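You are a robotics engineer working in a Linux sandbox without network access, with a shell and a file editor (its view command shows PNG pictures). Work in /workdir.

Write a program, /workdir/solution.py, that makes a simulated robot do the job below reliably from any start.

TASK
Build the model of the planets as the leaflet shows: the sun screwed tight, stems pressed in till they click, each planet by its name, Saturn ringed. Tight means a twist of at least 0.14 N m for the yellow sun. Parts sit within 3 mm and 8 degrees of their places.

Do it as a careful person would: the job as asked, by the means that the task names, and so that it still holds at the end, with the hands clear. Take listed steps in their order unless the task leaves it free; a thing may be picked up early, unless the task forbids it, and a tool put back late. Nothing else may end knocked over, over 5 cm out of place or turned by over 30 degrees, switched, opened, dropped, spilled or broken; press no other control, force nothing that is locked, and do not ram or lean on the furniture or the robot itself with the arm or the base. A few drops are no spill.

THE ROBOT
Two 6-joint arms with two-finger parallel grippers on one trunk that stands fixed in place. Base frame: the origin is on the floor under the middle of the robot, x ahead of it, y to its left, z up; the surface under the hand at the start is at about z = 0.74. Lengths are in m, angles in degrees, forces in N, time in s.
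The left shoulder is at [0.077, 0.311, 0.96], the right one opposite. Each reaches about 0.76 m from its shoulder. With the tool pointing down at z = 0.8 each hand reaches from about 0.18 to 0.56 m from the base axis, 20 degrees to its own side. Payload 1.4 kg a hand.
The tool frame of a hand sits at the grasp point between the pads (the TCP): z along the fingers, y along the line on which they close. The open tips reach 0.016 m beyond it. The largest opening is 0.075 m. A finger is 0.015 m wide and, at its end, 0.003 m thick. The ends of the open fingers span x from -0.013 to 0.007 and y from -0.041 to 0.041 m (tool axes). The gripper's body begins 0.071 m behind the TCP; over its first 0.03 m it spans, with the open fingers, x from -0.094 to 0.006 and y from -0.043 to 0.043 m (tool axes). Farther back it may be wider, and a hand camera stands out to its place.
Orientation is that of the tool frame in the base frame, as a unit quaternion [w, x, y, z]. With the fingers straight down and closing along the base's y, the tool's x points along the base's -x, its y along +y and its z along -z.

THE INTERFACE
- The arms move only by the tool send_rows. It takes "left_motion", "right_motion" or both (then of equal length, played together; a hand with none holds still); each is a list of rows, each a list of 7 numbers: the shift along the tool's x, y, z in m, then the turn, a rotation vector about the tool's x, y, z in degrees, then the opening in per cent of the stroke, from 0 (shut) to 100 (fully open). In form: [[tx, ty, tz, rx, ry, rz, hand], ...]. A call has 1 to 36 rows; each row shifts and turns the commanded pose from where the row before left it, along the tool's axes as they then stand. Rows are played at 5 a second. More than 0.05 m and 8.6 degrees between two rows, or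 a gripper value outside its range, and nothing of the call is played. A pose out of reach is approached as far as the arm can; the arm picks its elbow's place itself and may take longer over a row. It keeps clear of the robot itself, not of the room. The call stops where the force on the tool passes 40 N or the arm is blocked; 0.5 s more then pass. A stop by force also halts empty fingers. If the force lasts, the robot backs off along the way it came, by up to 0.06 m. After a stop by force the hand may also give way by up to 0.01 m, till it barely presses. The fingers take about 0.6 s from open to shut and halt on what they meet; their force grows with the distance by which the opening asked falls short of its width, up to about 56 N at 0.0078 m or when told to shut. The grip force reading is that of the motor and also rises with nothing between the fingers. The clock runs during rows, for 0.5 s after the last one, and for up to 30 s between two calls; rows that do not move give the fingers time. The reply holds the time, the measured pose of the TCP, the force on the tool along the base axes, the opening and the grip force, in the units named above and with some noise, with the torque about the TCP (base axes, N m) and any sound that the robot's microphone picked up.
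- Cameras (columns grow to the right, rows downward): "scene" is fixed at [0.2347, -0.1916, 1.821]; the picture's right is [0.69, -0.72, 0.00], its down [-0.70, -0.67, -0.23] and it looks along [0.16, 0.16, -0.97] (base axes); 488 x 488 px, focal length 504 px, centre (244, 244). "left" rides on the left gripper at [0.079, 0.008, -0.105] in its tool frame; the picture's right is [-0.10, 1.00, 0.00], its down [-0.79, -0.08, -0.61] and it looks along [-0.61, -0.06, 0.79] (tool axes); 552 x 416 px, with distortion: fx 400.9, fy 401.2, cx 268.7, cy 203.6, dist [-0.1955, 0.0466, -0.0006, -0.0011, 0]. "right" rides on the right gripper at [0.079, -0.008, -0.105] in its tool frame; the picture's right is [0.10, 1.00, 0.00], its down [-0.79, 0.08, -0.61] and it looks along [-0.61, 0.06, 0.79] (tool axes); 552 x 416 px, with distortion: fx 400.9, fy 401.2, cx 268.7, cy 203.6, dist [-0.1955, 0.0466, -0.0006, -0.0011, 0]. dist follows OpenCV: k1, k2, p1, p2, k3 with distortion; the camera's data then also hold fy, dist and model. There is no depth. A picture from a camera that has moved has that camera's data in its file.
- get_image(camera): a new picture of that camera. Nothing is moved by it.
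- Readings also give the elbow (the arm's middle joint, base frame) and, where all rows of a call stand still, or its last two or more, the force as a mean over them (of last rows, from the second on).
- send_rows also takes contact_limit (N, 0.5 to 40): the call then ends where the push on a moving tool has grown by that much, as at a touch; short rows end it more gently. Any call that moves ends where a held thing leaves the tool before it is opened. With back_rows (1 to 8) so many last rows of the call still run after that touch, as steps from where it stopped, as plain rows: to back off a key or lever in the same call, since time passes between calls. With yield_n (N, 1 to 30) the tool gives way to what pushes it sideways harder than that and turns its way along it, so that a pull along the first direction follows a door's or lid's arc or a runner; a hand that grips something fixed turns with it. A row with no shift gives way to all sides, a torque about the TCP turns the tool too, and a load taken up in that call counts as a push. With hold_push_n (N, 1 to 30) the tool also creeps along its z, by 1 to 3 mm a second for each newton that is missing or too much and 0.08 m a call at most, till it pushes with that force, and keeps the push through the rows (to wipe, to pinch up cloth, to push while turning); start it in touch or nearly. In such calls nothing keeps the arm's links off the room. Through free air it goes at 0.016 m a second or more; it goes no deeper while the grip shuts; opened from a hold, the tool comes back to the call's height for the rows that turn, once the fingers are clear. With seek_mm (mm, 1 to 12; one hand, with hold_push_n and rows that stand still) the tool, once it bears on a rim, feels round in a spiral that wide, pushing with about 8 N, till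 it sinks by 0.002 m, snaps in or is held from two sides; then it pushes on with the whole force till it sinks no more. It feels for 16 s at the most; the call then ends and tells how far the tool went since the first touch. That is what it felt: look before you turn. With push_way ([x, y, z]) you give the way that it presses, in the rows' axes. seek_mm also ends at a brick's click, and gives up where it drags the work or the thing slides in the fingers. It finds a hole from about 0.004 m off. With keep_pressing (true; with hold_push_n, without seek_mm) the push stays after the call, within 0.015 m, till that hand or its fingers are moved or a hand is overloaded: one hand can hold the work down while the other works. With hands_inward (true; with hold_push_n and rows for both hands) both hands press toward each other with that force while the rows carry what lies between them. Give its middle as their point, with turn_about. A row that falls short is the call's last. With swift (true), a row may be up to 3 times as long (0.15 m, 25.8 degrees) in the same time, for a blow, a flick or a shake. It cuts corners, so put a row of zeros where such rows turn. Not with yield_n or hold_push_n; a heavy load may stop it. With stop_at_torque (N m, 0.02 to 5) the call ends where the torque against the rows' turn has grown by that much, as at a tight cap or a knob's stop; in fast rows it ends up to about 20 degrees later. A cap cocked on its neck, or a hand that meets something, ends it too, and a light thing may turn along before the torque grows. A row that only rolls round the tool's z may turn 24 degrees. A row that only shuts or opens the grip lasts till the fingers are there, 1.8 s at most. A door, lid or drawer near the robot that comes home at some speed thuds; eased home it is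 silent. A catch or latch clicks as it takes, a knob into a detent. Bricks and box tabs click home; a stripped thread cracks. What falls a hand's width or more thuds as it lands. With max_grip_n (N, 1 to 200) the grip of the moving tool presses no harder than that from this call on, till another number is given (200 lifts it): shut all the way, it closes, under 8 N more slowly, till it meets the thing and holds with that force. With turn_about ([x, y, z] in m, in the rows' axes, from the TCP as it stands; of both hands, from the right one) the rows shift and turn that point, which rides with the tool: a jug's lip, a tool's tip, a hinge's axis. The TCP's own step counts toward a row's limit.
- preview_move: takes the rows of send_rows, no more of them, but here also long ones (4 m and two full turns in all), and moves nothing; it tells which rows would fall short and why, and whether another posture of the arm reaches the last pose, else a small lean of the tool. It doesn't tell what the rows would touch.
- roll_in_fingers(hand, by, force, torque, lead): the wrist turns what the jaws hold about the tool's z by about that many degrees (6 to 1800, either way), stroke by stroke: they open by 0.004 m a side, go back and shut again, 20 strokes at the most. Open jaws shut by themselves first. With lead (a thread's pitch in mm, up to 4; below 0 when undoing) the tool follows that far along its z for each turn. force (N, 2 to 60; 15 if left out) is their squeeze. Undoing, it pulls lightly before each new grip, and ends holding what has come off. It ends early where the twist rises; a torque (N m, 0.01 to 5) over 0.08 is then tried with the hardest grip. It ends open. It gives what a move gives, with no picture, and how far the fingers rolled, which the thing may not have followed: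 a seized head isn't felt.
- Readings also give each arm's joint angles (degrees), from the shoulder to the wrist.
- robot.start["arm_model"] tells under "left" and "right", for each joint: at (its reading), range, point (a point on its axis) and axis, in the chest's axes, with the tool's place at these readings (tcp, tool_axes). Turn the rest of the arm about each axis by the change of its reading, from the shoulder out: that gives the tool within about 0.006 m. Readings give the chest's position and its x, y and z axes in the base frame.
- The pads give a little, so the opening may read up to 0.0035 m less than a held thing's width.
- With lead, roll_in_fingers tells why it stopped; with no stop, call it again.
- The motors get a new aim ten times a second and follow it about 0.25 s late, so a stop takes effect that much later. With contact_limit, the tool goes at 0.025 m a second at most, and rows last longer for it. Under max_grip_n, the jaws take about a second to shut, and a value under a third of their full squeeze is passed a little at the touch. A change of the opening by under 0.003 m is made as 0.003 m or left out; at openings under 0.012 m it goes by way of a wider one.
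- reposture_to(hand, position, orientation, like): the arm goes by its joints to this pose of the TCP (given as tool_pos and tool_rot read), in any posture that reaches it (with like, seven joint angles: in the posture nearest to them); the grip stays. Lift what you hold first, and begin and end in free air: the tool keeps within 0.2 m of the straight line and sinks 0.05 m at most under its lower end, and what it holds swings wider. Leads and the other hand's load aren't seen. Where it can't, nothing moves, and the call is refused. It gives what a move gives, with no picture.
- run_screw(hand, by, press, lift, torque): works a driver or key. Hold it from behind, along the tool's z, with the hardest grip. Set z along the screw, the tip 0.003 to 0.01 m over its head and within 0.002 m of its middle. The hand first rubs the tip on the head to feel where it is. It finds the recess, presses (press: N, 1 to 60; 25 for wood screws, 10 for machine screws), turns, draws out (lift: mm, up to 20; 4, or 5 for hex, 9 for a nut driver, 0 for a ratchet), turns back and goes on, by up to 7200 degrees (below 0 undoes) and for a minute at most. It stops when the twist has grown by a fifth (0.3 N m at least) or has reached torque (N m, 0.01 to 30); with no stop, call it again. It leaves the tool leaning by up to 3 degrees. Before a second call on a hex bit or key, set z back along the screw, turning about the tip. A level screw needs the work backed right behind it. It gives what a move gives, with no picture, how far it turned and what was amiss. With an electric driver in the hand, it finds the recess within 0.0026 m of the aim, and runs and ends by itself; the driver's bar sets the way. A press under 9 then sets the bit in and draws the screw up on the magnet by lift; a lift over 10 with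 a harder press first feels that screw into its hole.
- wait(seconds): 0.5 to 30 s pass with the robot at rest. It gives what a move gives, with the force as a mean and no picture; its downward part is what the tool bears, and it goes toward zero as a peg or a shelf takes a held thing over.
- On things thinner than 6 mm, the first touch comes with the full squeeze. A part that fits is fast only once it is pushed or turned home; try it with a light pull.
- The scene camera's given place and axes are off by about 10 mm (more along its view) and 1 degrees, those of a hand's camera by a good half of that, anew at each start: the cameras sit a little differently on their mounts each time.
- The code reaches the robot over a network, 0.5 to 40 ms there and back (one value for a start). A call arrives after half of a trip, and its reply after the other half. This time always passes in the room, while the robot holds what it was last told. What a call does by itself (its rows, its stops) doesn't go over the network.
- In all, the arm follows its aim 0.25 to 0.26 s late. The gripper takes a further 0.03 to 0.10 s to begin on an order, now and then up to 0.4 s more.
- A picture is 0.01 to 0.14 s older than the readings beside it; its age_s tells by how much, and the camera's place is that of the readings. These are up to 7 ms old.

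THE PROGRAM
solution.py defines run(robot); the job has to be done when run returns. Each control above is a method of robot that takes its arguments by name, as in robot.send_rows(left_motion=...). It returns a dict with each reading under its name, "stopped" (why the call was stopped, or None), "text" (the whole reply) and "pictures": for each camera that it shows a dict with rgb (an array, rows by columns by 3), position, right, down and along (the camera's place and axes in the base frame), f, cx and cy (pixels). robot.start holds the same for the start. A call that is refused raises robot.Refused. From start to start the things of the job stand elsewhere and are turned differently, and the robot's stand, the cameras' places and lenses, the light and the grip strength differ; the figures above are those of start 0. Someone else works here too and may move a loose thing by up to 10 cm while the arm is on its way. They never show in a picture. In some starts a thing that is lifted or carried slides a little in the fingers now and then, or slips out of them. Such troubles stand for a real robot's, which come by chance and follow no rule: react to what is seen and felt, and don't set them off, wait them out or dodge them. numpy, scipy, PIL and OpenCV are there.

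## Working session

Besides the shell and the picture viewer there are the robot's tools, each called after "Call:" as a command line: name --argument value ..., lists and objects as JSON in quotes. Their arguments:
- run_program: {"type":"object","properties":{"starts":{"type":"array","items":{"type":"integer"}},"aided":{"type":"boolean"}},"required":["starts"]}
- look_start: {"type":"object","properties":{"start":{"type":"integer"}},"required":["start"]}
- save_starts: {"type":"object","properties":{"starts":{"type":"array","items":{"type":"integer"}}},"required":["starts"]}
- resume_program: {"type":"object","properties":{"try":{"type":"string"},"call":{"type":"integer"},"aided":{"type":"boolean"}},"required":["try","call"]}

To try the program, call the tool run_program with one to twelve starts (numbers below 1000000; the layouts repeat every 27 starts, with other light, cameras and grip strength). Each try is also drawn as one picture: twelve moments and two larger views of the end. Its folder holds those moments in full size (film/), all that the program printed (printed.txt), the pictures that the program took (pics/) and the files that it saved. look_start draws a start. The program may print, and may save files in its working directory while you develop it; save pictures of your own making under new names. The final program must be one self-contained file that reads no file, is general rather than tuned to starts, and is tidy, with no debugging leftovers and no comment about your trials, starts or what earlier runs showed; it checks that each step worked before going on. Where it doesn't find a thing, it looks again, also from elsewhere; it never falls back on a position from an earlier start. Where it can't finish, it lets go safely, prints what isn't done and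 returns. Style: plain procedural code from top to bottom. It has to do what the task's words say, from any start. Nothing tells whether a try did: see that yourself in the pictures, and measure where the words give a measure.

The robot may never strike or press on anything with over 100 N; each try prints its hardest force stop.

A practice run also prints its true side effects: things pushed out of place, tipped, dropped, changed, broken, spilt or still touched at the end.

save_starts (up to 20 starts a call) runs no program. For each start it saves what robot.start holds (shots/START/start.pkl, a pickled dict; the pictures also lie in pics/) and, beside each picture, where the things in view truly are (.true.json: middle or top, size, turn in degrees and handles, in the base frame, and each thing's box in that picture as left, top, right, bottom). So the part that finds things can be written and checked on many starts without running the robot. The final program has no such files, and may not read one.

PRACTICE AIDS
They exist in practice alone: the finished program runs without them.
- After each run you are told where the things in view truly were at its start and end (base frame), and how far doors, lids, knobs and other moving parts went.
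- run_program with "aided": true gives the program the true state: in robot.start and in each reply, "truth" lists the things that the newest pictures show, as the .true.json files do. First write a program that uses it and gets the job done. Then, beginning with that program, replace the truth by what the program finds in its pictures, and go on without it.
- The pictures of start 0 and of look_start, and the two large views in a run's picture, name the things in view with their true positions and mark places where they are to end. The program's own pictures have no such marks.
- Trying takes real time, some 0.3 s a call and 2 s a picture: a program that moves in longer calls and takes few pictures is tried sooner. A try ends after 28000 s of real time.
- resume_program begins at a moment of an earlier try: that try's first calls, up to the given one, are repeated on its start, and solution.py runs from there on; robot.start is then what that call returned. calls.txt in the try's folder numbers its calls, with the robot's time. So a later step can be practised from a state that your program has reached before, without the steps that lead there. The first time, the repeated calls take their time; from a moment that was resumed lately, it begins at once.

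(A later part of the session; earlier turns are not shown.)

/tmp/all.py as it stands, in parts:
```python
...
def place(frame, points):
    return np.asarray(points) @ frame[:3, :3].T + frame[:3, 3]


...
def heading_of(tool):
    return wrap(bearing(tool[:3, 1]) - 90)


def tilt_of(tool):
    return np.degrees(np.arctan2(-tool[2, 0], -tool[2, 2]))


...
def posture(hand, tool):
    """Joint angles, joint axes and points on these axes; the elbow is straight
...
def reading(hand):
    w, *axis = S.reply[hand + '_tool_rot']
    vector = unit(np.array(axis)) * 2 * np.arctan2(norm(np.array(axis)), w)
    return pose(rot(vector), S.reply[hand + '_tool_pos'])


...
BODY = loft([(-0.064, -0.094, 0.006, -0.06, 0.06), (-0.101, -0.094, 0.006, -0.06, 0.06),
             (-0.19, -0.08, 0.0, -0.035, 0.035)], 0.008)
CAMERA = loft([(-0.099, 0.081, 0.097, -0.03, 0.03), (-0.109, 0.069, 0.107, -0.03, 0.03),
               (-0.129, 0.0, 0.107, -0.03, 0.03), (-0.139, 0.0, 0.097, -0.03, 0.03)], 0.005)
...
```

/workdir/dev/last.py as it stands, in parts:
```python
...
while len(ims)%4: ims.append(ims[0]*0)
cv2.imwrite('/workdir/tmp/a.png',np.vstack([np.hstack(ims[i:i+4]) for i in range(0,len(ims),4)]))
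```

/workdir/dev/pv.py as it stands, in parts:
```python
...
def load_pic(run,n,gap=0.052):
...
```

```bash
cd /workdir; cat dev/m5_grip.py
```

```text
# ------------------------------------------------------------ choosing a pose

PAD_MIDDLE = -0.003
STEEPEST = 54
HULL = np.vstack([BODY, CAMERA])


def room_maps(*without):
    """The relief, widened by three margins."""
    heights = relief(without)
    return [cv2.dilate(heights, disc(margin)) for margin in (0.002, 0.008, 0.016)]


def height_over(heights, points):
    return (points[:, 2] - heights[cells_of(points)]).min()


def clearances(tool, gaps, maps):
    """How far the hand could sink from this pose, with narrow margins and with wide ones."""
    tips, hull = place(tool, np.vstack([finger for gap in gaps for finger in fingers(gap)])), place(tool, HULL)
    return [min(height_over(maps[wide], tips), height_over(maps[wide + 1], hull) - 0.003) for wide in (0, 1)]


def guarded(hand, tool, force, point):
    """Whether the robot, which keeps its commands clear of its trunk, would cut this push short."""
    hull = place(pushing(hand, read_pose(hand, tool), -force * UP, point), HULL)
    return np.any((hull[:, 0] < 0.16) & (hull[:, 2] < SLAB_TOP))


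def near_trunk(tool):
    """Whether the gripper's body comes so near the trunk that the robot would hold it back."""
    body = place(tool, BODY)
    return np.any((body[:, 0] < 0.155) & (body[:, 2] < 0.91))


def best_pose(hand, tools, gaps, maps, target, liked_tilt=14, force=0):
    """The cost and the pose of the best of these tool poses that is in reach, touches nothing
    and can press on the target with this force."""
    options = []
    for tool in tools:
        if joint_room(hand, tool) < -8 or near_trunk(tool):
            continue
        narrow, wide = clearances(tool, gaps, maps)
        if narrow > 0:
            read = tool @ inverse(true_pose(hand, tool)) @ tool
            lifted, sightline = shifted(read, 0.03 * UP), np.linspace(place(tool, LENS), target, 40)[:-6]
            room = min(joint_room(hand, read), joint_room(hand, lifted))
            roll = wrap(heading_of(tool) - radial(hand, tool[:3, 3]))
            options.append((0.15 * abs(roll) + 0.4 * abs(tilt_of(tool) - liked_tilt)
                            + 0.5 * max(25 - room, 0) + 0.06 * stretch(hand, lifted) ** 2
                            + 12 * (wide < 0) + 12 * (height_over(maps[1], sightline) < 0)
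                            + 40 * (force and target[0] < 0.36 and guarded(hand, tool, force, target)), tool))
    for cost, tool in sorted(options, key=lambda option: option[0]):
        if reachable(hand, tool, 4) and reachable(hand, shifted(tool, 0.03 * UP), 2):
            return cost, tool
    return np.inf, None


def close_views(hand, point, headings):
    """Views of a point along each of these headings that is in reach, from as near as there is room."""
    maps = room_maps()
    for heading in headings:
        for distance in (0.16, 0.2, 0.25):
            tools = [viewpoint(point, heading, tilt, distance) for tilt in range(0, 41, 10)]
            tools = [tool for tool in tools if clearances(tool, [STROKE], maps)[1] > 0.008]
            tool = best_pose(hand, tools, [STROKE], maps, point, liked_tilt=0)[1]
            if tool is not None:
                travel(hand, tool)
                yield look(hand)
                break


def all_round(hand, point, tilt, held):
    return [tool_pose(point, radial(hand, point) + roll, tilt, held) for roll in range(-110, 111, 10)]


def grip_of(part, tilt):
    """The height on the part at which the fingers take it, and that point in the tool frame."""
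    if part.kind in STEM_BODY:
        return STEM_BODY[part.kind] - 0.009, np.array([PAD_MIDDLE, 0, 0.009])
    sink = np.clip(-part.shape.bottom - 0.0015, 0.0015, 0.013)
    if part.kind == 'ring' and floor_at(middle_of(part)) == CROSS_TOP:
        sink = 0.009
    beyond_middle = (sink - 0.008 * np.sin(np.radians(abs(tilt)))) / np.cos(np.radians(tilt))
    return 0.0, np.array([PAD_MIDDLE, 0, 0.016 - np.clip(beyond_middle, min(sink, 0.003), 0.010)])


def gaps_for(part):
    """The fingers' gap when they hold this part, and when they pass it."""
    return 2 * part.shape.radius, min(2 * part.shape.radius + 0.014, STROKE)


def seating_force(part):
    return 26 if part.kind in STEM_BODY else 10


def plan_transfer(part, seat, target):
    """The hand and the pose with which to take a standing part so that it can be set on `seat`.
    If the part leans, the fingers are to straighten it; at worst their tips may come down on a rim."""
    if part.state == 'loose':
        too_low = -height_over(ground(), place(part.frame, part.shape.skin))
        part.frame = shifted(part.frame, np.clip(too_low, 0, 0.005) * UP)
    hands = sorted(HANDS, key=lambda hand: norm((part.frame[:3, 3] - shoulder(hand))[:2]))
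    for give, hand in product((0, 0.005), hands):
        take_maps, set_maps = [heights - give for heights in room_maps(part)], room_maps(part, target)
        plans = []
        for tilt in range(0, 46, 5):
            height, held = grip_of(part, tilt)
            here, there = place(part.frame, height * UP), seat + height * UP
            tools = [tool for tool in all_round(hand, here, tilt, held)
                     if abs(part.frame[:3, 2] @ level(heading_of(tool))) < 0.12]
            cost, tool = best_pose(hand, tools, gaps_for(part), take_maps, here)
            if tool is not None:
                cost += best_pose(hand, all_round(hand, there, tilt, held), gaps_for(part), set_maps, seat,
                                  force=seating_force(part))[0]
                plans.append((cost, tool))
        cost, tool = min(plans, key=lambda plan: plan[0], default=(np.inf, None))
        if cost < np.inf:
            return hand, tool
    raise Failed(f'no hand can bring the {part.kind} part to its place')


# --------------------------------------------------------- taking and holding

def carry(hand):
    """Move the held part's pose along with the tool."""
    part, tool = S.held[hand], tool_now(hand)
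    way = tool @ inverse(part.carrier)
    turn = np.kron(np.eye(2), way[:3, :3])
    part.frame, part.doubt, part.carrier = way @ part.frame, turn @ part.doubt @ turn.T, tool
    return part


def play_in_fingers(hand, turn, shift):
    """The covariance of a slip: turns about the tool's axes through the pads, and shifts along them."""
    tool = tool_now(hand)
    axes = np.kron(np.eye(2), tool[:3, :3])
    axes[3:, :3] = np.cross(tool[:3, :3].T, S.held[hand].frame[:3, 3] - place(tool, [PAD_MIDDLE, 0, 0.009])).T
    return axes @ spread_of(turn, shift) @ axes.T


def slanted(part):
    """Whether this held stem was taken lying, with the fingers leaning toward its foot; it can't turn in them then."""
    return tilt_of(part.taken_with) < -20


def check_hold(hand):
    part = carry(hand)
    if gap_now(hand) < 2 * part.shape.radius - 0.009:
        raise Failed(f'the {part.kind} part slipped out of the fingers')
    return part


def watch(hand):
    """A new view, from which the held part's pose is brought up to date; it may have slid down in the fingers."""
    view, part = look(hand), check_hold(hand)
    fit = refit(view, part, part.doubt + play_in_fingers(hand, 0.001, 0.0001))
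    best = 0 if fit is None else fit.quality + 0.12
    slip = play_in_fingers(hand, (0.01, 0.005 if slanted(part) else 0.1, 0.01), (0.001, 0.0003, 0.001))
    slip += spread_of(0, (0, 0, 0.004))
    for drop in (0, 0.006, 0.012, 0.018):
        if best < 1 - 4 * drop:
            slid = refit(view, changed(part, frame=shifted(part.frame, -drop * UP)), part.doubt + slip)
            if slid is not None and slid.quality - 4 * drop > best:
                fit, best = slid, slid.quality - 4 * drop
    if fit is not None:
        part.frame, part.doubt = fit.frame, fit.doubt
    return view


def relax(hand):
    """Take back the push that the command has built up."""
    follow(hand, [reading(hand)], 0.01, rest=1)


def locate(view, part):
    """Bring the pose of a part or a hole up to date from this view, by way of what it stands on."""
    if part.kind == 'rack hole':
        return see_racks(view, part)
    seen = part.state == 'placed' and see_board(view)
    if seen:
        pin(part, part.spot)
    return track(view, part) or seen


def come_to(hand, part, tool, opening, height):
    """Bring the open fingers down from this height to `tool`, which is kept in its place on the part
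    as views on the way show it. Returns the pose that they came to."""
    planned, offset, seen = middle_of(part), tool[:3, 3] - middle_of(part), gleams(part)
    S.opening[hand] = opening
    travel(hand, raised(hand, tool, tool[2, 3] + height))
    leeway = 0.014 + 0.0008 * stretch(hand, reading(hand))
    while height:
        before = middle_of(part)
        seen += locate(look(hand), part)
        if not (seen or height > 0.03 and part.in_sight < 0.4) or norm(middle_of(part) - planned) > leeway:
            raise Failed(f'the {part.kind} part is not where it was')
        unsteady = norm((middle_of(part) - before)[:2]) > 0.003
        height = 0.4 * height * (height > (0.01 if unsteady else 0.03))
        tool = pose(tool[:3, :3], middle_of(part) + offset)
        if not move(hand, shifted(tool, height * UP), 0.008):
            raise Failed(f'the hand was stopped on its way to the {part.kind} part')
        settle(hand, shifted(tool, height * UP), 0.002 if height else 0.0015)
    return tool


def take(hand, part, tool, gaps, force):
    """Come down on the part and shut the fingers on it. As their motion shakes the arm,
    it is put right once more when they are nearly there."""
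    tool = come_to(hand, part, shifted(tool, -0.0015 * UP), gaps[1], 0.05)
    grip(hand, gaps[0] + 0.005)
    settle(hand, tool, 0.0008)
    if tool_now(hand)[2, 3] > tool[2, 3] + 0.006:
        raise Failed(f'the fingers did not get down to the {part.kind} part')
    grip(hand, 0, force)
    send(hand, [np.zeros(6)] * 2)
    if abs(gap_now(hand) + 0.001 - gaps[0]) > 0.004:
        raise Failed(f'the {part.kind} part was missed')
    part.state, part.carrier, S.held[hand] = 'held', tool_now(hand), part
    part.taken_at, part.taken_with = part.frame[:3, 3], tool
    across, axis = part.carrier[:3, 1], part.frame[:3, 2]
    if part.kind in STEM_BODY and gaps[0] < 0.013:
        part.frame = turned(part.frame, (across @ axis) * np.cross(across, axis), middle_of(part))
    part.frame = shifted(part.frame, across * (across @ (part.carrier[:3, 3] - middle_of(part))))
    part.doubt = part.doubt + play_in_fingers(hand, 0.01, (0.0003, 0.0005, 0.0003))
    rise(hand, 0.04)


def let_go(hand):
    """Open the fingers just clear of the part."""
    part = carry(hand)
    part.state, part.seen_from, S.held[hand] = 'loose', None, None
    part.doubt = part.doubt + spread_of(0.02, 0.001)
    grip(hand, gap_now(hand) + 0.015)
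    return part


def rise(hand, height):
    """Go straight up, as far as the reach allows."""
    tool = tool_now(hand)
    while height > 0.01 and not reachable(hand, shifted(tool, height * UP), 0.5):
        height -= 0.005
    return move(hand, shifted(tool, height * UP), 0.008)


def release_at(hand, tool, heights):
    """Lower the hand to this pose by way of these heights over it, and leave its part there."""
    travel(hand, shifted(tool, (heights[0] + 0.015) * UP))
    for height in heights:
        move(hand, shifted(tool, height * UP), 0.004)
        settle(hand, shifted(tool, height * UP), 0.0008 if height else 0.0015)
    let_go(hand)
    rise(hand, 0.03)


# -------------------------------------------------------------------- fitting

# Places round a seat at which a part is tried: millimetres, and degrees from the camera's line of sight.
TRIES = [(0, 0), (0, 0), (0, 0), (1.5, 0), (1.5, 180), (1.5, 90), (1.5, 270), (3, 0), (3, 180),
         (2.7, 45), (2.7, 135), (2.7, 225), (2.7, 315), (4.5, 0), (4.5, 180)]
REST_DEPTH = 0.0011  # As the arm bends, a foot that is pressed on a rim seems to be so far under it.


def tool_over(hand, point, heading=None):
    """The tool pose that holds its part at this point, as upright as the camera's room allows."""
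    part, tool = carry(hand), tool_now(hand)
    tool = axis_pose(point, UP) @ inverse(axis_pose(part.frame[:3, 3], part.frame[:3, 2])) @ tool
    tool = turned(tool, np.radians(max(tilt_of(tool) - STEEPEST, 0)) * tool[:3, 1], point)
    if heading is not None:
        tool = turned(tool, np.radians(heading - heading_of(tool)) * UP, point)
    return tool


def bring(hand, target, seat_height):
    """Carry the held part high over its seat on `target`, see that this is still there, and come nearer."""
    S.felt_height = None
    for _ in range(3):
        part, seat = check_hold(hand), target.frame[:3, 3] + seat_height * UP
        tools = [tool_over(hand, seat, radial(hand, seat) + roll) for roll in range(-110, 111, 10)]
        tool = best_pose(hand, tools, gaps_for(part), room_maps(target), seat + part.shape.bottom * UP,
                         force=seating_force(part))[1]
        if tool is None:
            break
        height = max(TRAVEL_HEIGHT, relief().max() + tool[2, 3] - seat[2] - part.shape.bottom + 0.03)
        if target.state == 'placed':
            lookout = viewpoint(target.frame[:3, 3], heading_of(tool), 0, 0.3)
            travel(hand, raised(hand, lookout, height), height)
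            if not see_board(watch(hand)):
                find_board(hand)
            pin(target, target.spot)
        if norm(target.frame[:3, 3] + seat_height * UP - seat) < 0.008:
            return travel(hand, shifted(tool, 0.045 * UP), height)
    raise Failed(f'the {S.held[hand].kind} part cannot be brought to its place')


def foot_of(part):
    return place(part.frame, part.shape.bottom * UP)


def miss_of(hand, target, height):
    """The way from the held part's foot to the point at this height over the target.
    Once the target's height has been felt, sight only tells its direction."""
    point = target.frame[:3, 3] + height * UP
    if S.felt_height is not None:
        ray = point - place(tool_now(hand), LENS)
        point += (S.felt_height - target.frame[2, 3]) * np.r_[ray[:2] / min(ray[2], -0.7 * norm(ray[:2])), 1]
    return point - foot_of(carry(hand))


def at_ease(hand):
    """The command under which the tool stays where it is and presses on nothing."""
    return shifted(S.ease, reading(hand)[:3, 3])


def sight(hand, target):
    """Measure the held part and its target in a new view; False if it doesn't show the target."""
    return locate(watch(hand), target)


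def hover(hand, target, rim):
    """Bring the held part down, upright, till its foot is close over the rim of its seat."""
    seen = 0
    for height in (0.025, 0.011):
        seen += sight(hand, target)
        if not seen and height < 0.02:
            raise Failed(f'the place for the {S.held[hand].kind} part is not in sight')
        tool = tool_over(hand, target.frame[:3, 3] + (rim + height - S.held[hand].shape.bottom) * UP)
        follow(hand, [read_pose(hand, tool) @ inverse(reading(hand)) @ S.command[hand]], 0.005, rest=1)


def steer(hand, target, rim, offset=0):
    """Lower the foot to the rim in short steps, each of which centres it better, and note
    by how much the command leads the tool in free air."""
    leads, close = [], 0
    for step in range(24):
        if step % 3 == 0:
            sight(hand, target)
        miss = miss_of(hand, target, rim) + offset
        close += miss[2] > -0.0025
        if not close or not leads:
            leads.append(S.command[hand][:3, 3] - reading(hand)[:3, 3])
        if miss[2] > -0.0003 or close > 5:
            break
        wide = norm(miss[:2]) > 0.0007 - 0.3 * miss[2]
        nudge(hand, np.r_[np.clip(0.6 * miss[:2], -0.003, 0.003), 0 if wide else -0.002])
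    S.ease = pose(S.command[hand][:3, :3], np.mean(leads, 0))


def push(hand, base, force, sway=0.0):
    """From the command `base`, press the held part down with this force, and with
    a sideways force `sway` that goes once round."""
    foot = base[:3, 3] + foot_of(carry(hand)) - tool_now(hand)[:3, 3]
    steps = np.arange(15 if sway else 1)
    sideways = np.interp(steps, [0, 2, 12, 14], [0, sway, sway, 0])[:, None] * level(36 * steps)
    return follow(hand, [pushing(hand, base, side - force * UP, foot) for side in sideways],
                  0.014 if sway else 0.006, rest=1)


def poke(hand, target, rim, depth, gentle):
    """Press the foot on the rim, and sway it ever harder till it gives way; then follow it down.
    A long stem would turn in the fingers, and the tray would slide, under the hardest sway."""
    base, start = at_ease(hand), miss_of(hand, target, rim)
    gentle |= S.held[hand].kind == 'long' or target.kind == 'rack hole'
    for sway in (0, 1, 1.8) if gentle else (0, 1.2, 2.1, 3):
        push(hand, base, 5 if sway else 4, sway)
        miss = miss_of(hand, target, rim)
        if miss[2] > min(depth, 0.004) or norm((miss - start)[:2]) > 0.004:
            break
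    for force, sway in ((4, 0), (6, 0), (6, 1)):
        if 0.003 < miss_of(hand, target, rim)[2] < depth + 0.001:
            push(hand, at_ease(hand), force, sway)


def has_sunk(hand, target, rim, depth, offset):
    """Whether a new view shows the foot this deep in its seat. It may have drawn the light tray along."""
    if target.kind == 'rack hole':
        way = miss_of(hand, target, rim) * [1, 1, 0]
        target.doubt[3:, 3:] += np.outer(way, way)
    sight(hand, target)
    miss = miss_of(hand, target, rim)
    return miss[2] > depth and norm((miss + offset / 2)[:2]) < 0.0036 + norm(offset) / 2


def gauge(hand, target, rim):
    """Note the target's height if the foot rests on its rim. True if that changes the aim."""
    miss = miss_of(hand, target, rim - REST_DEPTH)
    if norm(miss[:2]) > 0.008 or abs(miss[2]) > 0.0045 or target.kind == 'rack hole':
        return False
    S.felt_height = foot_of(S.held[hand])[2] + REST_DEPTH - rim
    return abs(miss[2]) > 0.0007


def draw_back(hand, base):
    follow(hand, [at_ease(hand), shifted(base, 0.011 * UP)], 0.005, rest=1)


def feel_rim(hand, target, rim):
    """Gauge the rim by a touch beside the seat."""
    hover(hand, target, rim)
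    steer(hand, target, rim, 0.004 * level(heading_of(tool_now(hand)) + 90))
    base = at_ease(hand)
    push(hand, base, 5, 0.8)
    sight(hand, target)
    gauge(hand, target, rim)
    draw_back(hand, base)


def insert(hand, target, rim, depth):
    """Bring the held part's foot to this depth under the rim of its seat, trying round the seat if need be.
    Sight alone can't tell whether it is in a shallow seat, so the rim of that is felt first."""
    S.heard, shallow, new_aim = '', depth < 0.004, False
    for count, (distance, angle) in enumerate(TRIES):
        if S.held[hand].kind in STEM_BODY and lean_of(carry(hand).frame) > 9:
            bring(hand, target, 0)
        if shallow and (S.felt_height is None or count % 3 == 0):
            feel_rim(hand, target, rim)
            if S.felt_height is None:
                continue
        hover(hand, target, rim)
        offset = 0.001 * distance * (not new_aim) * level(heading_of(tool_now(hand)) + angle)
        steer(hand, target, rim, offset)
        base, new_aim = at_ease(hand), False
        if norm((miss_of(hand, target, rim) + offset)[:2]) < 0.002:
            poke(hand, target, rim, depth, count < 2)
            if has_sunk(hand, target, rim, depth, offset):
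                return
            new_aim = not shallow and gauge(hand, target, rim)
        draw_back(hand, base)
    raise Failed(f'the {S.held[hand].kind} part did not go into its place')


def ease_off(hand):
    follow(hand, [at_ease(hand)], 0.006, rest=1)


def seat_part(hand, target, rim, depth, pushes):
    """Press the held part on into its seat, with one of these pushes after the other, till it is this deep."""
    for force, sway in pushes:
        push(hand, at_ease(hand), force, sway)
        sight(hand, target)
        if miss_of(hand, target, rim)[2] > depth:
            break
    deep = miss_of(hand, target, rim)[2] > depth - 0.001
    ease_off(hand)
    if not deep:
        raise Failed(f'the {S.held[hand].kind} part did not go all the way into its place')


def press_home(hand):
    """Press the held part down, harder and harder, till it clicks; False if it doesn't."""
    for force in (4, 5):
        push(hand, at_ease(hand), force)
    base, foot = at_ease(hand), foot_of(carry(hand))
    for force in range(8, 33, 3):
        if clicked() or not push(hand, base, force) or norm((foot_of(carry(hand)) - foot)[:2]) > 0.006:
            break
    follow(hand, [base], 0.006, rest=1)
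    return clicked()


def clicked():
    return 'snap' in S.heard or 'click' in S.heard
```

```bash
cd /workdir; d=runs/067_start1052; ls $d/pics/*.png | xargs -n1 basename | sort -n | sed 's/_left.png/L/;s/_right.png/R/' | tr '\n' ' '; echo; cat $d/pics/1431_left.json; cat dev/pv.py; cat dev/xlog.py | head -120
```

```text
000L 000R 000_scene.png 004R 006R 009R 011R 014R 016R 019R 021R 024R 026R 029R 031R 033R 036R 038R 040R 043R 047L 049L 052L 055L 057L 060L 062L 065L 067L 070L 072L 075L 077L 079L 082L 084L 086L 089L 091L 093L 096L 099L 112L 115L 117L 131L 134L 137L 150L 153L 157L 167L 170L 173L 175L 177L 182L 186L 189L 192L 194L 196L 200L 205L 209L 212L 214L 219L 223R 226R 231R 246R 261R 276R 292R 307R 321R 337R 354R 369R 385R 394R 422L 426L 437L 439L 441L 443L 445L 449L 453L 456L 467L 470L 473L 482L 484L 486L 489L 491L 495L 501L 503L 505L 507L 511L 515L 519L 522L 532L 534L 538L 548L 550L 552L 554L 557L 559L 561L 565L 569L 573L 577L 581L 583L 585L 590L 594L 598L 602L 606L 610L 614L 620L 624L 626L 628L 632L 636L 640L 645L 647L 649L 652L 656L 660L 665L 674L 679L 681L 687L 691L 693L 695L 698L 700L 702L 706L 710L 714L 718L 722L 727L 731L 736L 738L 740L 744L 748L 752L 756L 760L 764L 768L 774L 776L 778L 782L 786L 790L 794L 798L 802L 806L 811L 813L 815L 820L 824L 828L 832L 836L 840L 844L 849L 851L 853L 855L 859L 863L 868L 872L 876L 880L 884L 889L 891L 893L 895L 899L 903L 907L 911L 916L 920L 924L 929L 931L 933L 935L 939L 943L 947L 951L 955L 959L 963L 969L 971L 973L 975L 979L 983L 987L 991L 995L 999L 1003L 1008L 1010L 1012L 1014L 1018L 1023L 1027L 1029L 1031L 1033L 1037L 1041L 1045L 1049L 1053L 1057L 1061L 1066L 1068L 1070L 1072L 1077L 1081L 1085L 1089L 1093L 1097L 1101L 1106L 1108L 1110L 1112L 1116L 1120L 1124L 1128L 1132L 1136L 1141L 1146L 1148L 1150L 1152L 1156L 1160L 1164L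 1168L 1172L 1176L 1180L 1185L 1187L 1189L 1191L 1195L 1200L 1204L 1208L 1212L 1216L 1220L 1225L 1227L 1229L 1231L 1235L 1239L 1243L 1247L 1251L 1255L 1259L 1264L 1272L 1274L 1276L 1280L 1285L 1287L 1296L 1298L 1308L 1310L 1312L 1314L 1316L 1318L 1320L 1324L 1328L 1332L 1337L 1341L 1345L 1349L 1354L 1356L 1358L 1362L 1366L 1370L 1374L 1378L 1382L 1386L 1391L 1393L 1395L 1399L 1403L 1407L 1412L 1416L 1420L 1424L 1429L 1431L 
{"position": [0.1405, 0.2742, 0.912], "right": [0.4257, 0.9048, 0.0152], "down": [0.5584, -0.2758, 0.7824], "along": [0.7121, -0.3246, -0.6226], "f": 400.9, "cx": 268.7, "cy": 203.6, "fy": 401.2, "dist": [-0.1955, 0.0466, -0.0006, -0.0011, 0], "model": "radial", "age_s": 0.143}# pv.py: load a run's own picture as a view (uncalibrated camera)
exec(open('/workdir/dev/off.py').read())
def load_pic(run,n,gap=0.052):
    f=glob.glob(f'/workdir/runs/{run}/pics/{n:03d}_*t.png')[0]; j=json.load(open(f[:-3]+'json')); h=f.split('_')[-1][:-4]
    rgb=cv2.imread(f)[...,::-1].copy(); S.robot=_Fake(); S.robot.p=dict(j,rgb=rgb)
    u,_,v=np.linalg.svd(np.array([j['right'],j['down'],j['along']]).T); cam=pose(u@v,j['position'])
    s=SIDE[h]; u,_,v=np.linalg.svd(np.array([[-.1*s,1,0],[-.79,-.08*s,-.61],[-.61,-.06*s,.79]]).T); m=pose(u@v,[.079,.008*s,-.105])
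    S.mount={h:m}; S.errors={h:np.zeros(21)}; r=cam@inverse(m); w=cv2.Rodrigues(r[:3,:3])[0].ravel(); a=norm(w)
    S.reply={h+'_tool_rot':[np.cos(a/2),*(np.sin(a/2)*w/a)],h+'_tool_pos':r[:3,3],h+'_finger_gap':gap}
    view=look(h); view.d={'rgb8':rgb}; view.n=n; return view
_nudge=nudge
def nudge(h,shift,*a,**o):
    r=_nudge(h,shift,*a,**o)
    if S.held[h] is not None and hasattr(S,'tgt'): _log('  nudge',_mm(shift),'off',_mm(-miss_of(h,*S.tgt)),'F',S.reply[h+'_ft_force'])
    return r
_insert=insert
def insert(hand,target,rim,depth):
    S.tgt=target,rim; t0=S.reply['t']; _insert(hand,target,rim,depth); _log('IN',S.held[hand].kind,round(S.reply['t']-t0))
_push=push
def push(h,b,f,sway=0):
    r=_push(h,b,f,sway); st(f'push{f}/{sway}',h,S.tgt[0],S.tgt[1]-S.held[h].shape.bottom); return r
_gauge=gauge
def gauge(h,t,r):
    m=miss_of(h,t,r); x=_gauge(h,t,r); _log('gauge',_mm(-m),'felt',_mm(S.felt_height or 0),x); return x
_has_sunk=has_sunk
def has_sunk(h,t,r,d,o):
    x=_has_sunk(h,t,r,d,o); _log('sunk?',x,_mm(-miss_of(h,t,r)),'est',_mm(middle_of(carry(h))),'true',_true(carry(h))); return x
def _true(p):
    c=[t for t in (_RAW[1] or []) if isinstance(t,dict) and 'centre' in t]
    t=min(c,key=lambda t:norm(np.array(t['centre'])-middle_of(p)),default=None)
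    return t and (t['name'],t['centre'],t['tilt'])
```

```bash
cd /workdir; cat > dev/pl.py <<'E'
# pl.py run cols zoom n n n: montage of chosen own pictures
import sys,glob,cv2,numpy as np
run,cols,z=sys.argv[1],int(sys.argv[2]),float(sys.argv[3]); ims=[]
for n in sys.argv[4:]:
    f=glob.glob(f'/workdir/runs/{run}/pics/{int(n):03d}_*t.png')[0]
    im=cv2.resize(np.ascontiguousarray(cv2.imread(f)[::-1,::-1]),None,fx=z,fy=z,interpolation=cv2.INTER_AREA if z<1 else cv2.INTER_CUBIC); cv2.putText(im,n,(3,16),0,.6,(0,0,255),2); ims.append(im)
while len(ims)%cols: ims.append(ims[0]*0)
cv2.imwrite('/workdir/tmp/a.png',np.vstack([np.hstack(ims[i:i+cols]) for i in range(0,len(ims),cols)]))
E
python3 dev/pl.py 067_start1052 5 0.66 552 561 573 581 614 660 674 691 695 702 710 722 731 752 768 844 1308 1320 1349 1431
cat > /tmp/t.py <<'E'
exec(open('/workdir/dev/pv.py').read())
np.set_printoptions(precision=1,suppress=True,linewidth=200)
for n in [439,449,453,486,495,519,550,552,561,565,569,573,577,581,614,660,691,693,695,698,700,702,706,710,714,718,722,727,731,736,738,740,744,752,760,768,844,1259,1264,1272,1274,1276,1280,1285,1287,1296,1298,1308,1320,1349,1424,1429,1431]:
    v=load_pic('067_start1052',n,0.01); r=reading('left'); b=place(r,BODY); h=place(r,CAMERA)
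    print(n,r[:3,3]*1000,'head %.0f tilt %.0f'%(heading_of(r),tilt_of(r)),posture('left',r)[0],'body minx',b[b[:,0].argmin()]*1000,'cam minx',h[h[:,0].argmin()]*1000)
print(BODY.min(0)*1000,BODY.max(0)*1000)
E
python3 /tmp/t.py; grep -n "BODY\b\|^CAMERA\|SLAB" dev/m[234]*.py | head; sed -n 1,62p dev/m6_drag.py
```

```text
439 [272.   97.  950.1] head -41 tilt 1 [43.6 13.7 95.9 69.4 90.3  2.2] body minx [ 226.3   56.7 1045.8] cam minx [ 169.9  146.3 1077.2]
449 [315.5  48.2 834.4] head -42 tilt 16 [ 44.3  22.1 112.   30.4  90.1   2.6] body minx [251.9  27.1 933.7] cam minx [193.6 118.3 930.4]
453 [315.1  48.8 828.4] head -42 tilt 15 [ 44.3  22.7 112.8  29.1  90.1   2.6] body minx [251.5  27.7 927.8] cam minx [193.2 118.8 924.6]
486 [293.7  99.2 867. ] head -38 tilt 15 [ 40.3   8.8 121.1  34.7  90.    2.2] body minx [231.7  74.1 966.4] cam minx [167.8 161.4 963.3]
495 [294.3  98.7 831.7] head -38 tilt 15 [ 40.4  13.  125.2  26.3  90.    2.1] body minx [232.1  73.7 931. ] cam minx [168.4 161.2 927.9]
519 [295.7  99.7 825.5] head -38 tilt 16 [ 40.1  13.4 126.5  23.9  90.    1.7] body minx [232.4  75.5 924.3] cam minx [168.9 163.1 919.9]
550 [213.8 199.2 949.6] head -31 tilt 1 [ 33.2  -9.8 120.5  68.7  90.5   2.4] body minx [ 176.6  150.5 1045. ] cam minx [ 104.8  228.  1077.2]
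552 [279.4 156.1 944.3] head -31 tilt 1 [ 33.3   7.4 104.8  67.1  90.7   2.5] body minx [ 242.1  107.3 1039.5] cam minx [ 170.   184.6 1071.6]
561 [269.2 162.7 834. ] head -31 tilt 16 [ 33.    0.8 138.7  25.   90.2   2. ] body minx [ 208.4  157.8 1011.4] cam minx [136.1 208.4 929.9]
565 [268.6 161.5 827.6] head -31 tilt 16 [ 33.3   1.8 139.4  23.2  90.2   2.1] body minx [ 207.8  156.9 1005.1] cam minx [135.7 207.7 923.5]
569 [269.1 160.9 825.3] head -31 tilt 16 [ 33.4   2.3 139.5  22.6  90.3   2.3] body minx [ 208.2  156.1 1002.7] cam minx [136.1 206.9 921.2]
573 [268.9 160.6 825.1] head -31 tilt 16 [ 33.6   2.4 139.6  22.5  90.5   2.4] body minx [ 207.7  155.4 1002.3] cam minx [135.8 206.4 920.7]
577 [268.7 160.  824.6] head -31 tilt 16 [ 33.9   2.4 139.7  22.2  90.9   2.7] body minx [ 206.6  154.3 1001.6] cam minx [135.  205.4 919.8]
581 [268.1 160.4 830.2] head -31 tilt 15 [ 33.7   1.8 138.7  24.4  90.4   2.7] body minx [ 208.1  154.6 1007.8] cam minx [135.4 205.5 926.8]
614 [278.7 155.7 821.3] head -31 tilt 23 [ 33.   -0.6 145.2  12.3  89.9   2. ] body minx [198.9 164.2 990.9] cam minx [136.2 208.3 898.4]
660 [268.7 170.2 824. ] head -91 tilt 35 [ 18.7   0.1 144.7  24.4  57.  -69.3] body minx [209.2 130.5 930.9] cam minx [242.1 244.  930.8]
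691 [194.7 284.4 948.9] head -49 tilt 0 [ 16.9 -22.9 129.9  72.6  90.3 -32.3] body minx [ 144.6  249.5 1044.4] cam minx [ 101.   345.5 1077.3]
693 [278.2 157.5 943.5] head -31 tilt 1 [ 33.1   7.  105.5  66.8  90.4   1.9] body minx [ 240.6  109.3 1039. ] cam minx [ 169.2  187.3 1070.9]
695 [276.2 110.8 943.3] head 9 tilt -4 [33.8 13.1 99.2 70.6 87.5 42.7] body minx [ 265.2  169.6 1007.7] cam minx [ 173.2  124.7 1059.2]
698 [236.8 232.6 859.7] head -49 tilt 21 [ 17.7 -21.6 149.9  34.1  78.9 -30. ] body minx [164.9 226.8 955.3] cam minx [119.7 324.4 942.6]
700 [241.  227.6 845.5] head -49 tilt 21 [ 18.2 -18.1 151.4  28.8  78.4 -29.2] body minx [169.4 222.8 941.4] cam minx [124.1 320.1 927.7]
702 [240.5 227.2 830.8] head -49 tilt 20 [ 18.8 -15.1 153.3  24.4  79.  -28.9] body minx [169.5 221.5 927. ] cam minx [124.3 319.1 914.6]
706 [240.5 228.3 824.8] head -49 tilt 20 [ 18.5 -13.8 154.1  22.5  79.  -29.1] body minx [169.7 222.4 921.2] cam minx [124.3 319.9 909.1]
710 [240.8 228.1 824.2] head -49 tilt 20 [ 18.6 -13.7 154.2  22.3  79.  -29. ] body minx [169.9 222.1 920.6] cam minx [124.5 319.6 908.5]
714 [241.2 228.  823.5] head -49 tilt 20 [ 18.4 -13.4 154.2  22.   78.9 -29. ] body minx [170.4 222.1 919.9] cam minx [124.8 319.5 907.6]
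718 [242.7 227.8 821.9] head -49 tilt 21 [ 17.6 -12.8 154.3  21.2  77.9 -29.1] body minx [172.2 222.8 918.7] cam minx [125.8 319.6 905. ]
722 [243.2 229.2 823.1] head -49 tilt 23 [ 16.3 -14.8 155.7  20.2  76.7 -30.4] body minx [170.1 226.7 918.1] cam minx [124.7 323.5 901. ]
727 [242.5 231.8 823.2] head -50 tilt 25 [ 14.6 -16.6 157.3  19.3  75.1 -32.3] body minx [167.1 269.6 990.8] cam minx [123.1 328.9 896. ]
731 [241.8 234.  823.3] head -50 tilt 26 [ 13.7 -18.7 158.9  18.2  74.5 -33.4] body minx [161.7 274.  988.2] cam minx [120.9 332.5 891.6]
736 [237.4 233.7 824.4] head -49 tilt 20 [ 16.8 -14.5 154.6  23.4  78.2 -30.6] body minx [167.5 228.1 921.5] cam minx [122.  325.5 909.4]
738 [242.4 230.9 846.6] head -50 tilt 25 [ 15.8 -21.8 154.1  26.8  76.4 -31.3] body minx [ 164.5  266.6 1013.5] cam minx [121.7 326.8 918.8]
740 [243. 229. 833.] head -50 tilt 25 [ 15.8 -19.  156.1  21.9  75.9 -31. ] body minx [165.7 266.1 999.9] cam minx [122.5 325.5 904.8]
744 [240.8 226.6 828.1] head -50 tilt 25 [ 16.6 -18.5 157.2  20.1  75.9 -30.3] body minx [163.6 264.4 994.9] cam minx [120.4 323.5 899.6]
752 [241.1 227.4 822. ] head -49 tilt 25 [ 16.3 -17.2 158.2  17.8  75.9 -30.3] body minx [163.6 265.  988.7] cam minx [120.3 323.9 893.4]
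760 [241.4 228.3 820. ] head -49 tilt 26 [ 15.1 -16.9 158.7  16.9  74.7 -30.7] body minx [163.9 268.1 986.2] cam minx [119.9 324.9 889.9]
768 [240.9 229.8 821.2] head -50 tilt 29 [ 13.4 -20.  161.   15.5  72.8 -32.5] body minx [157.  275.4 982.7] cam minx [117.7 329.8 883. ]
844 [242.2 226.8 819.5] head -49 tilt 28 [ 14.  -18.  160.1  14.9  73.1 -30.8] body minx [160.8 271.5 982.6] cam minx [118.7 325.  883.6]
1259 [236.7 233.5 823.8] head -49 tilt 35 [  7.7 -26.1 165.3  14.   66.7 -35.5] body minx [143.  292.1 975.4] cam minx [109.4 337.1 869.2]
1264 [218.4 234.9 842.6] head -49 tilt 33 [  9.1 -35.1 163.1  26.6  67.9 -34.5] body minx [129.4 291.  997.9] cam minx [ 92.6 337.7 893.5]
1272 [433.3 499.  850.1] head 30 tilt 35 [-28.3  19.7 117.1   7.9  90.    2.3] body minx [320.8 480.1 999.1] cam minx [277.8 444.4 892.8]
1274 [432.2 498.8 842.8] head 30 tilt 35 [-28.4  20.4 118.1   6.3  90.    2.3] body minx [319.9 479.9 991.9] cam minx [276.8 444.1 885.6]
1276 [431.1 499.8 828.3] head 30 tilt 35 [-28.6  22.3 119.4   3.1  90.    2.3] body minx [318.9 480.6 977.5] cam minx [275.9 444.6 871.2]
1280 [430.1 499.  822.1] head 30 tilt 35 [-28.5  22.9 120.2   1.6  89.9   2.3] body minx [317.8 479.9 971.3] cam minx [274.8 444.  865. ]
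1285 [430.2 497.9 810. ] head 30 tilt 35 [-28.4  24.7 120.8  -0.5  89.9   2.4] body minx [318.6 479.5 959.7] cam minx [275.1 443.1 853.8]
1287 [430.5 497.1 807.2] head 30 tilt 35 [-28.3  25.1 121.1  -1.2  90.1   2.6] body minx [318.8 478.4 956.7] cam minx [275.4 442.  850.8]
1296 [431.3 496.5 866.1] head 30 tilt 10 [-28.1  36.3  81.8  51.6  90.2   2.3] body minx [380.3 535.7 967.2] cam minx [305.3 457.9 973.9]
1298 [432.1 499.6 834.9] head 31 tilt 10 [-28.4  39.   84.8  46.   90.1   2.3] body minx [381.  538.6 935.9] cam minx [306.3 460.5 942.8]
1308 [432.4 497.8 850. ] head 31 tilt 9 [-28.1  38.5  82.   50.1  90.2   2.4] body minx [382.6 537.5 951.5] cam minx [307.9 459.6 959.7]
1320 [241.6 229.7 833.1] head -19 tilt 10 [ 21.   -6.3 145.3  31.1  90.2   1.7] body minx [ 199.5  205.8 1014.3] cam minx [111.4 243.5 941.9]
1349 [239.8 225.2 825.4] head -19 tilt 12 [ 23.9  -7.  148.1  27.1  92.6   4. ] body minx [ 189.5  198.5 1004.1] cam minx [104.9 237.7 928.4]
1424 [240.  229.2 825.3] head -20 tilt 17 [ 21.  -12.1 152.5  23.   89.9   1.6] body minx [ 178.3  213.9 1001.8] cam minx [ 98.9 248.4 918.5]
1429 [237.1 230.2 825.8] head -20 tilt 15 [ 20.9 -11.3 151.6  24.8  89.7   1.4] body minx [ 180.4  213.5 1003.9] cam minx [ 98.7 248.8 923.2]
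1431 [233.4 231.7 829. ] head -20 tilt 14 [ 21.  -11.8 150.9  27.   89.8   1.4] body minx [ 179.9  213.6 1007.9] cam minx [ 96.8 249.6 929. ]
[ -94.  -60. -184.] [  6.  60. -64.]
dev/m2_board.py:156:    return hole_of(kind) + (STEM_BODY['long' if kind in ROWS['long'] else 'short'] + BALLS[kind][1]) * UP
dev/m3_parts.py:17:BODY = loft([(-0.064, -0.094, 0.006, -0.06, 0.06), (-0.101, -0.094, 0.006, -0.06, 0.06),
dev/m3_parts.py:19:CAMERA = loft([(-0.099, 0.081, 0.097, -0.03, 0.03), (-0.109, 0.069, 0.107, -0.03, 0.03),
dev/m3_parts.py:30:    solids = [place(view.tool, solid) for solid in fingers(view.gap) + [BODY[BODY[:, 2] > -0.102]]]
dev/m3_parts.py:74:SHAPES.update({kind: stem_shape(body) for kind, body in STEM_BODY.items()})
dev/m3_parts.py:103:    return place(part.frame, STEM_BODY.get(part.kind, 0) / 2 * UP)
dev/m3_parts.py:164:    sunk = part.kind in STEM_BODY and part.state in ('racked', 'placed')
dev/m3_parts.py:291:    shape, eye, lying = SHAPES[kind], view.camera[:3, 3], kind in STEM_BODY
dev/m3_parts.py:317:                part = new_part(kind, axis_pose(middle - STEM_BODY.get(kind, 0) / 2 * way, way),
dev/m4_table.py:5:SLAB_FRONT, SLAB_TOP, CLUTTER_TOP = 0.17, 0.855, 0.79
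# ------------------------------------------------- drawing the board into reach

TRAIL = 0.31


def board_points(posts, yaws, points):
    """Where these points of the board lie for each place of its post and each yaw."""
    along, across = level(yaws)[..., None, :2], level(yaws + 90)[..., None, :2]
    return posts[..., None, :] + (points[:, :1] - POST[0]) * along + points[:, 1:2] * across


def awkwardness(posts, yaws):
    """How badly the holes and the post lie for the two hands."""
    spots = board_points(posts, yaws, np.array(list(HOLES.values()) + [POST[:2]]))
    left, right = [norm(spots - shoulder(hand)[:2]) for hand in HANDS]
    nearer = np.minimum(left, right)[..., -1:]
    excess = np.concatenate([left[..., :-1] - 0.51, right[..., :-1] - 0.52, 2 * (right[..., :-1] - 0.59),
                             3 * (left[..., -1:] - 0.53), 3 * (nearer - 0.445), 12 * (nearer - 0.463),
                             2 * (0.285 - spots[..., :-1, 0]), 2 * (0.24 - spots[..., -1:, 0]),
                             0.24 - left, 0.24 - right], -1)
    return 100 * norm(np.maximum(excess, 0))


def trailing_turn(strokes, yaws):
    """By how many degrees the board turns when its post is moved by this much."""
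    return -np.degrees((strokes[..., :2] * level(yaws + 90)[..., :2]).sum(-1) / TRAIL)


def plan_drag(price):
    """The first stroke of the best way for the post, behind which the board trails;
    None where no way is worth this price a stroke."""
    heights = ground()
    for part in S.parts:
        if part.state != 'placed':
            heights[cells_of(place(part.frame, part.shape.skin))] = CLUTTER_TOP
    heights[beyond(flattened(S.board), BOARD_HALF) < 0.008] = TABLE
    free = np.float32(ndimage.distance_transform_edt(heights < TABLE + 0.002) * CELL)
    sides = np.linspace(-1, 1, 19)
    edge = BOARD_HALF * np.vstack([np.c_[sides, side + 0 * sides] for side in (-1, 1)]
                                  + [np.c_[side + 0 * sides, sides][2:-2:2] for side in (-1, 1)])
    strokes = np.vstack([length * level(np.arange(0, 360, 22.5)) for length in (0.045, 0.09)])
    posts, yaws = place(S.board, POST)[None, :2], np.array([bearing(S.board[:3, 0])])
    best, plan = awkwardness(posts, yaws)[0] - 1, None
    costs, firsts, visited = np.zeros(1), np.arange(len(strokes))[None], [-1]
    for _ in range(8):
        steps = np.tile(strokes[:, :2] / 3, (len(posts), 1))
        posts, yaws, costs = [np.repeat(column, len(strokes), 0) for column in (posts, yaws, costs + price)]
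        for _ in range(3):
            posts, yaws = posts + steps, yaws + trailing_turn(steps, yaws)
            room = free[cells_of(board_points(posts, yaws, edge))].min(1)
            costs += 60 * np.maximum(0.016 - room, 0) + 20 * (room < 0.0055)
        costs += 20 * (posts[:, 0] < 0.235) + 20 * (norm(np.abs(posts) - shoulder('left')[:2]) > 0.6)
        totals, firsts = costs + awkwardness(posts, yaws), firsts.ravel()
        if totals.min() < best:
            best, plan = totals.min(), strokes[firsts[totals.argmin()]]
        order = np.argsort(costs)
        cells, index = np.unique((np.round(np.c_[posts / 0.025, yaws / 7]) @ [1e6, 1e3, 1])[order], return_index=True)
        kept = order[index][~np.isin(cells, visited) & (costs[order[index]] + price < best)]
        kept, visited = kept[np.argsort(totals[kept])[:1200]], np.r_[visited, cells]
        if not len(kept):
            break
        posts, yaws, costs, firsts = posts[kept], yaws[kept], costs[kept], np.repeat(firsts[kept], len(strokes))
```

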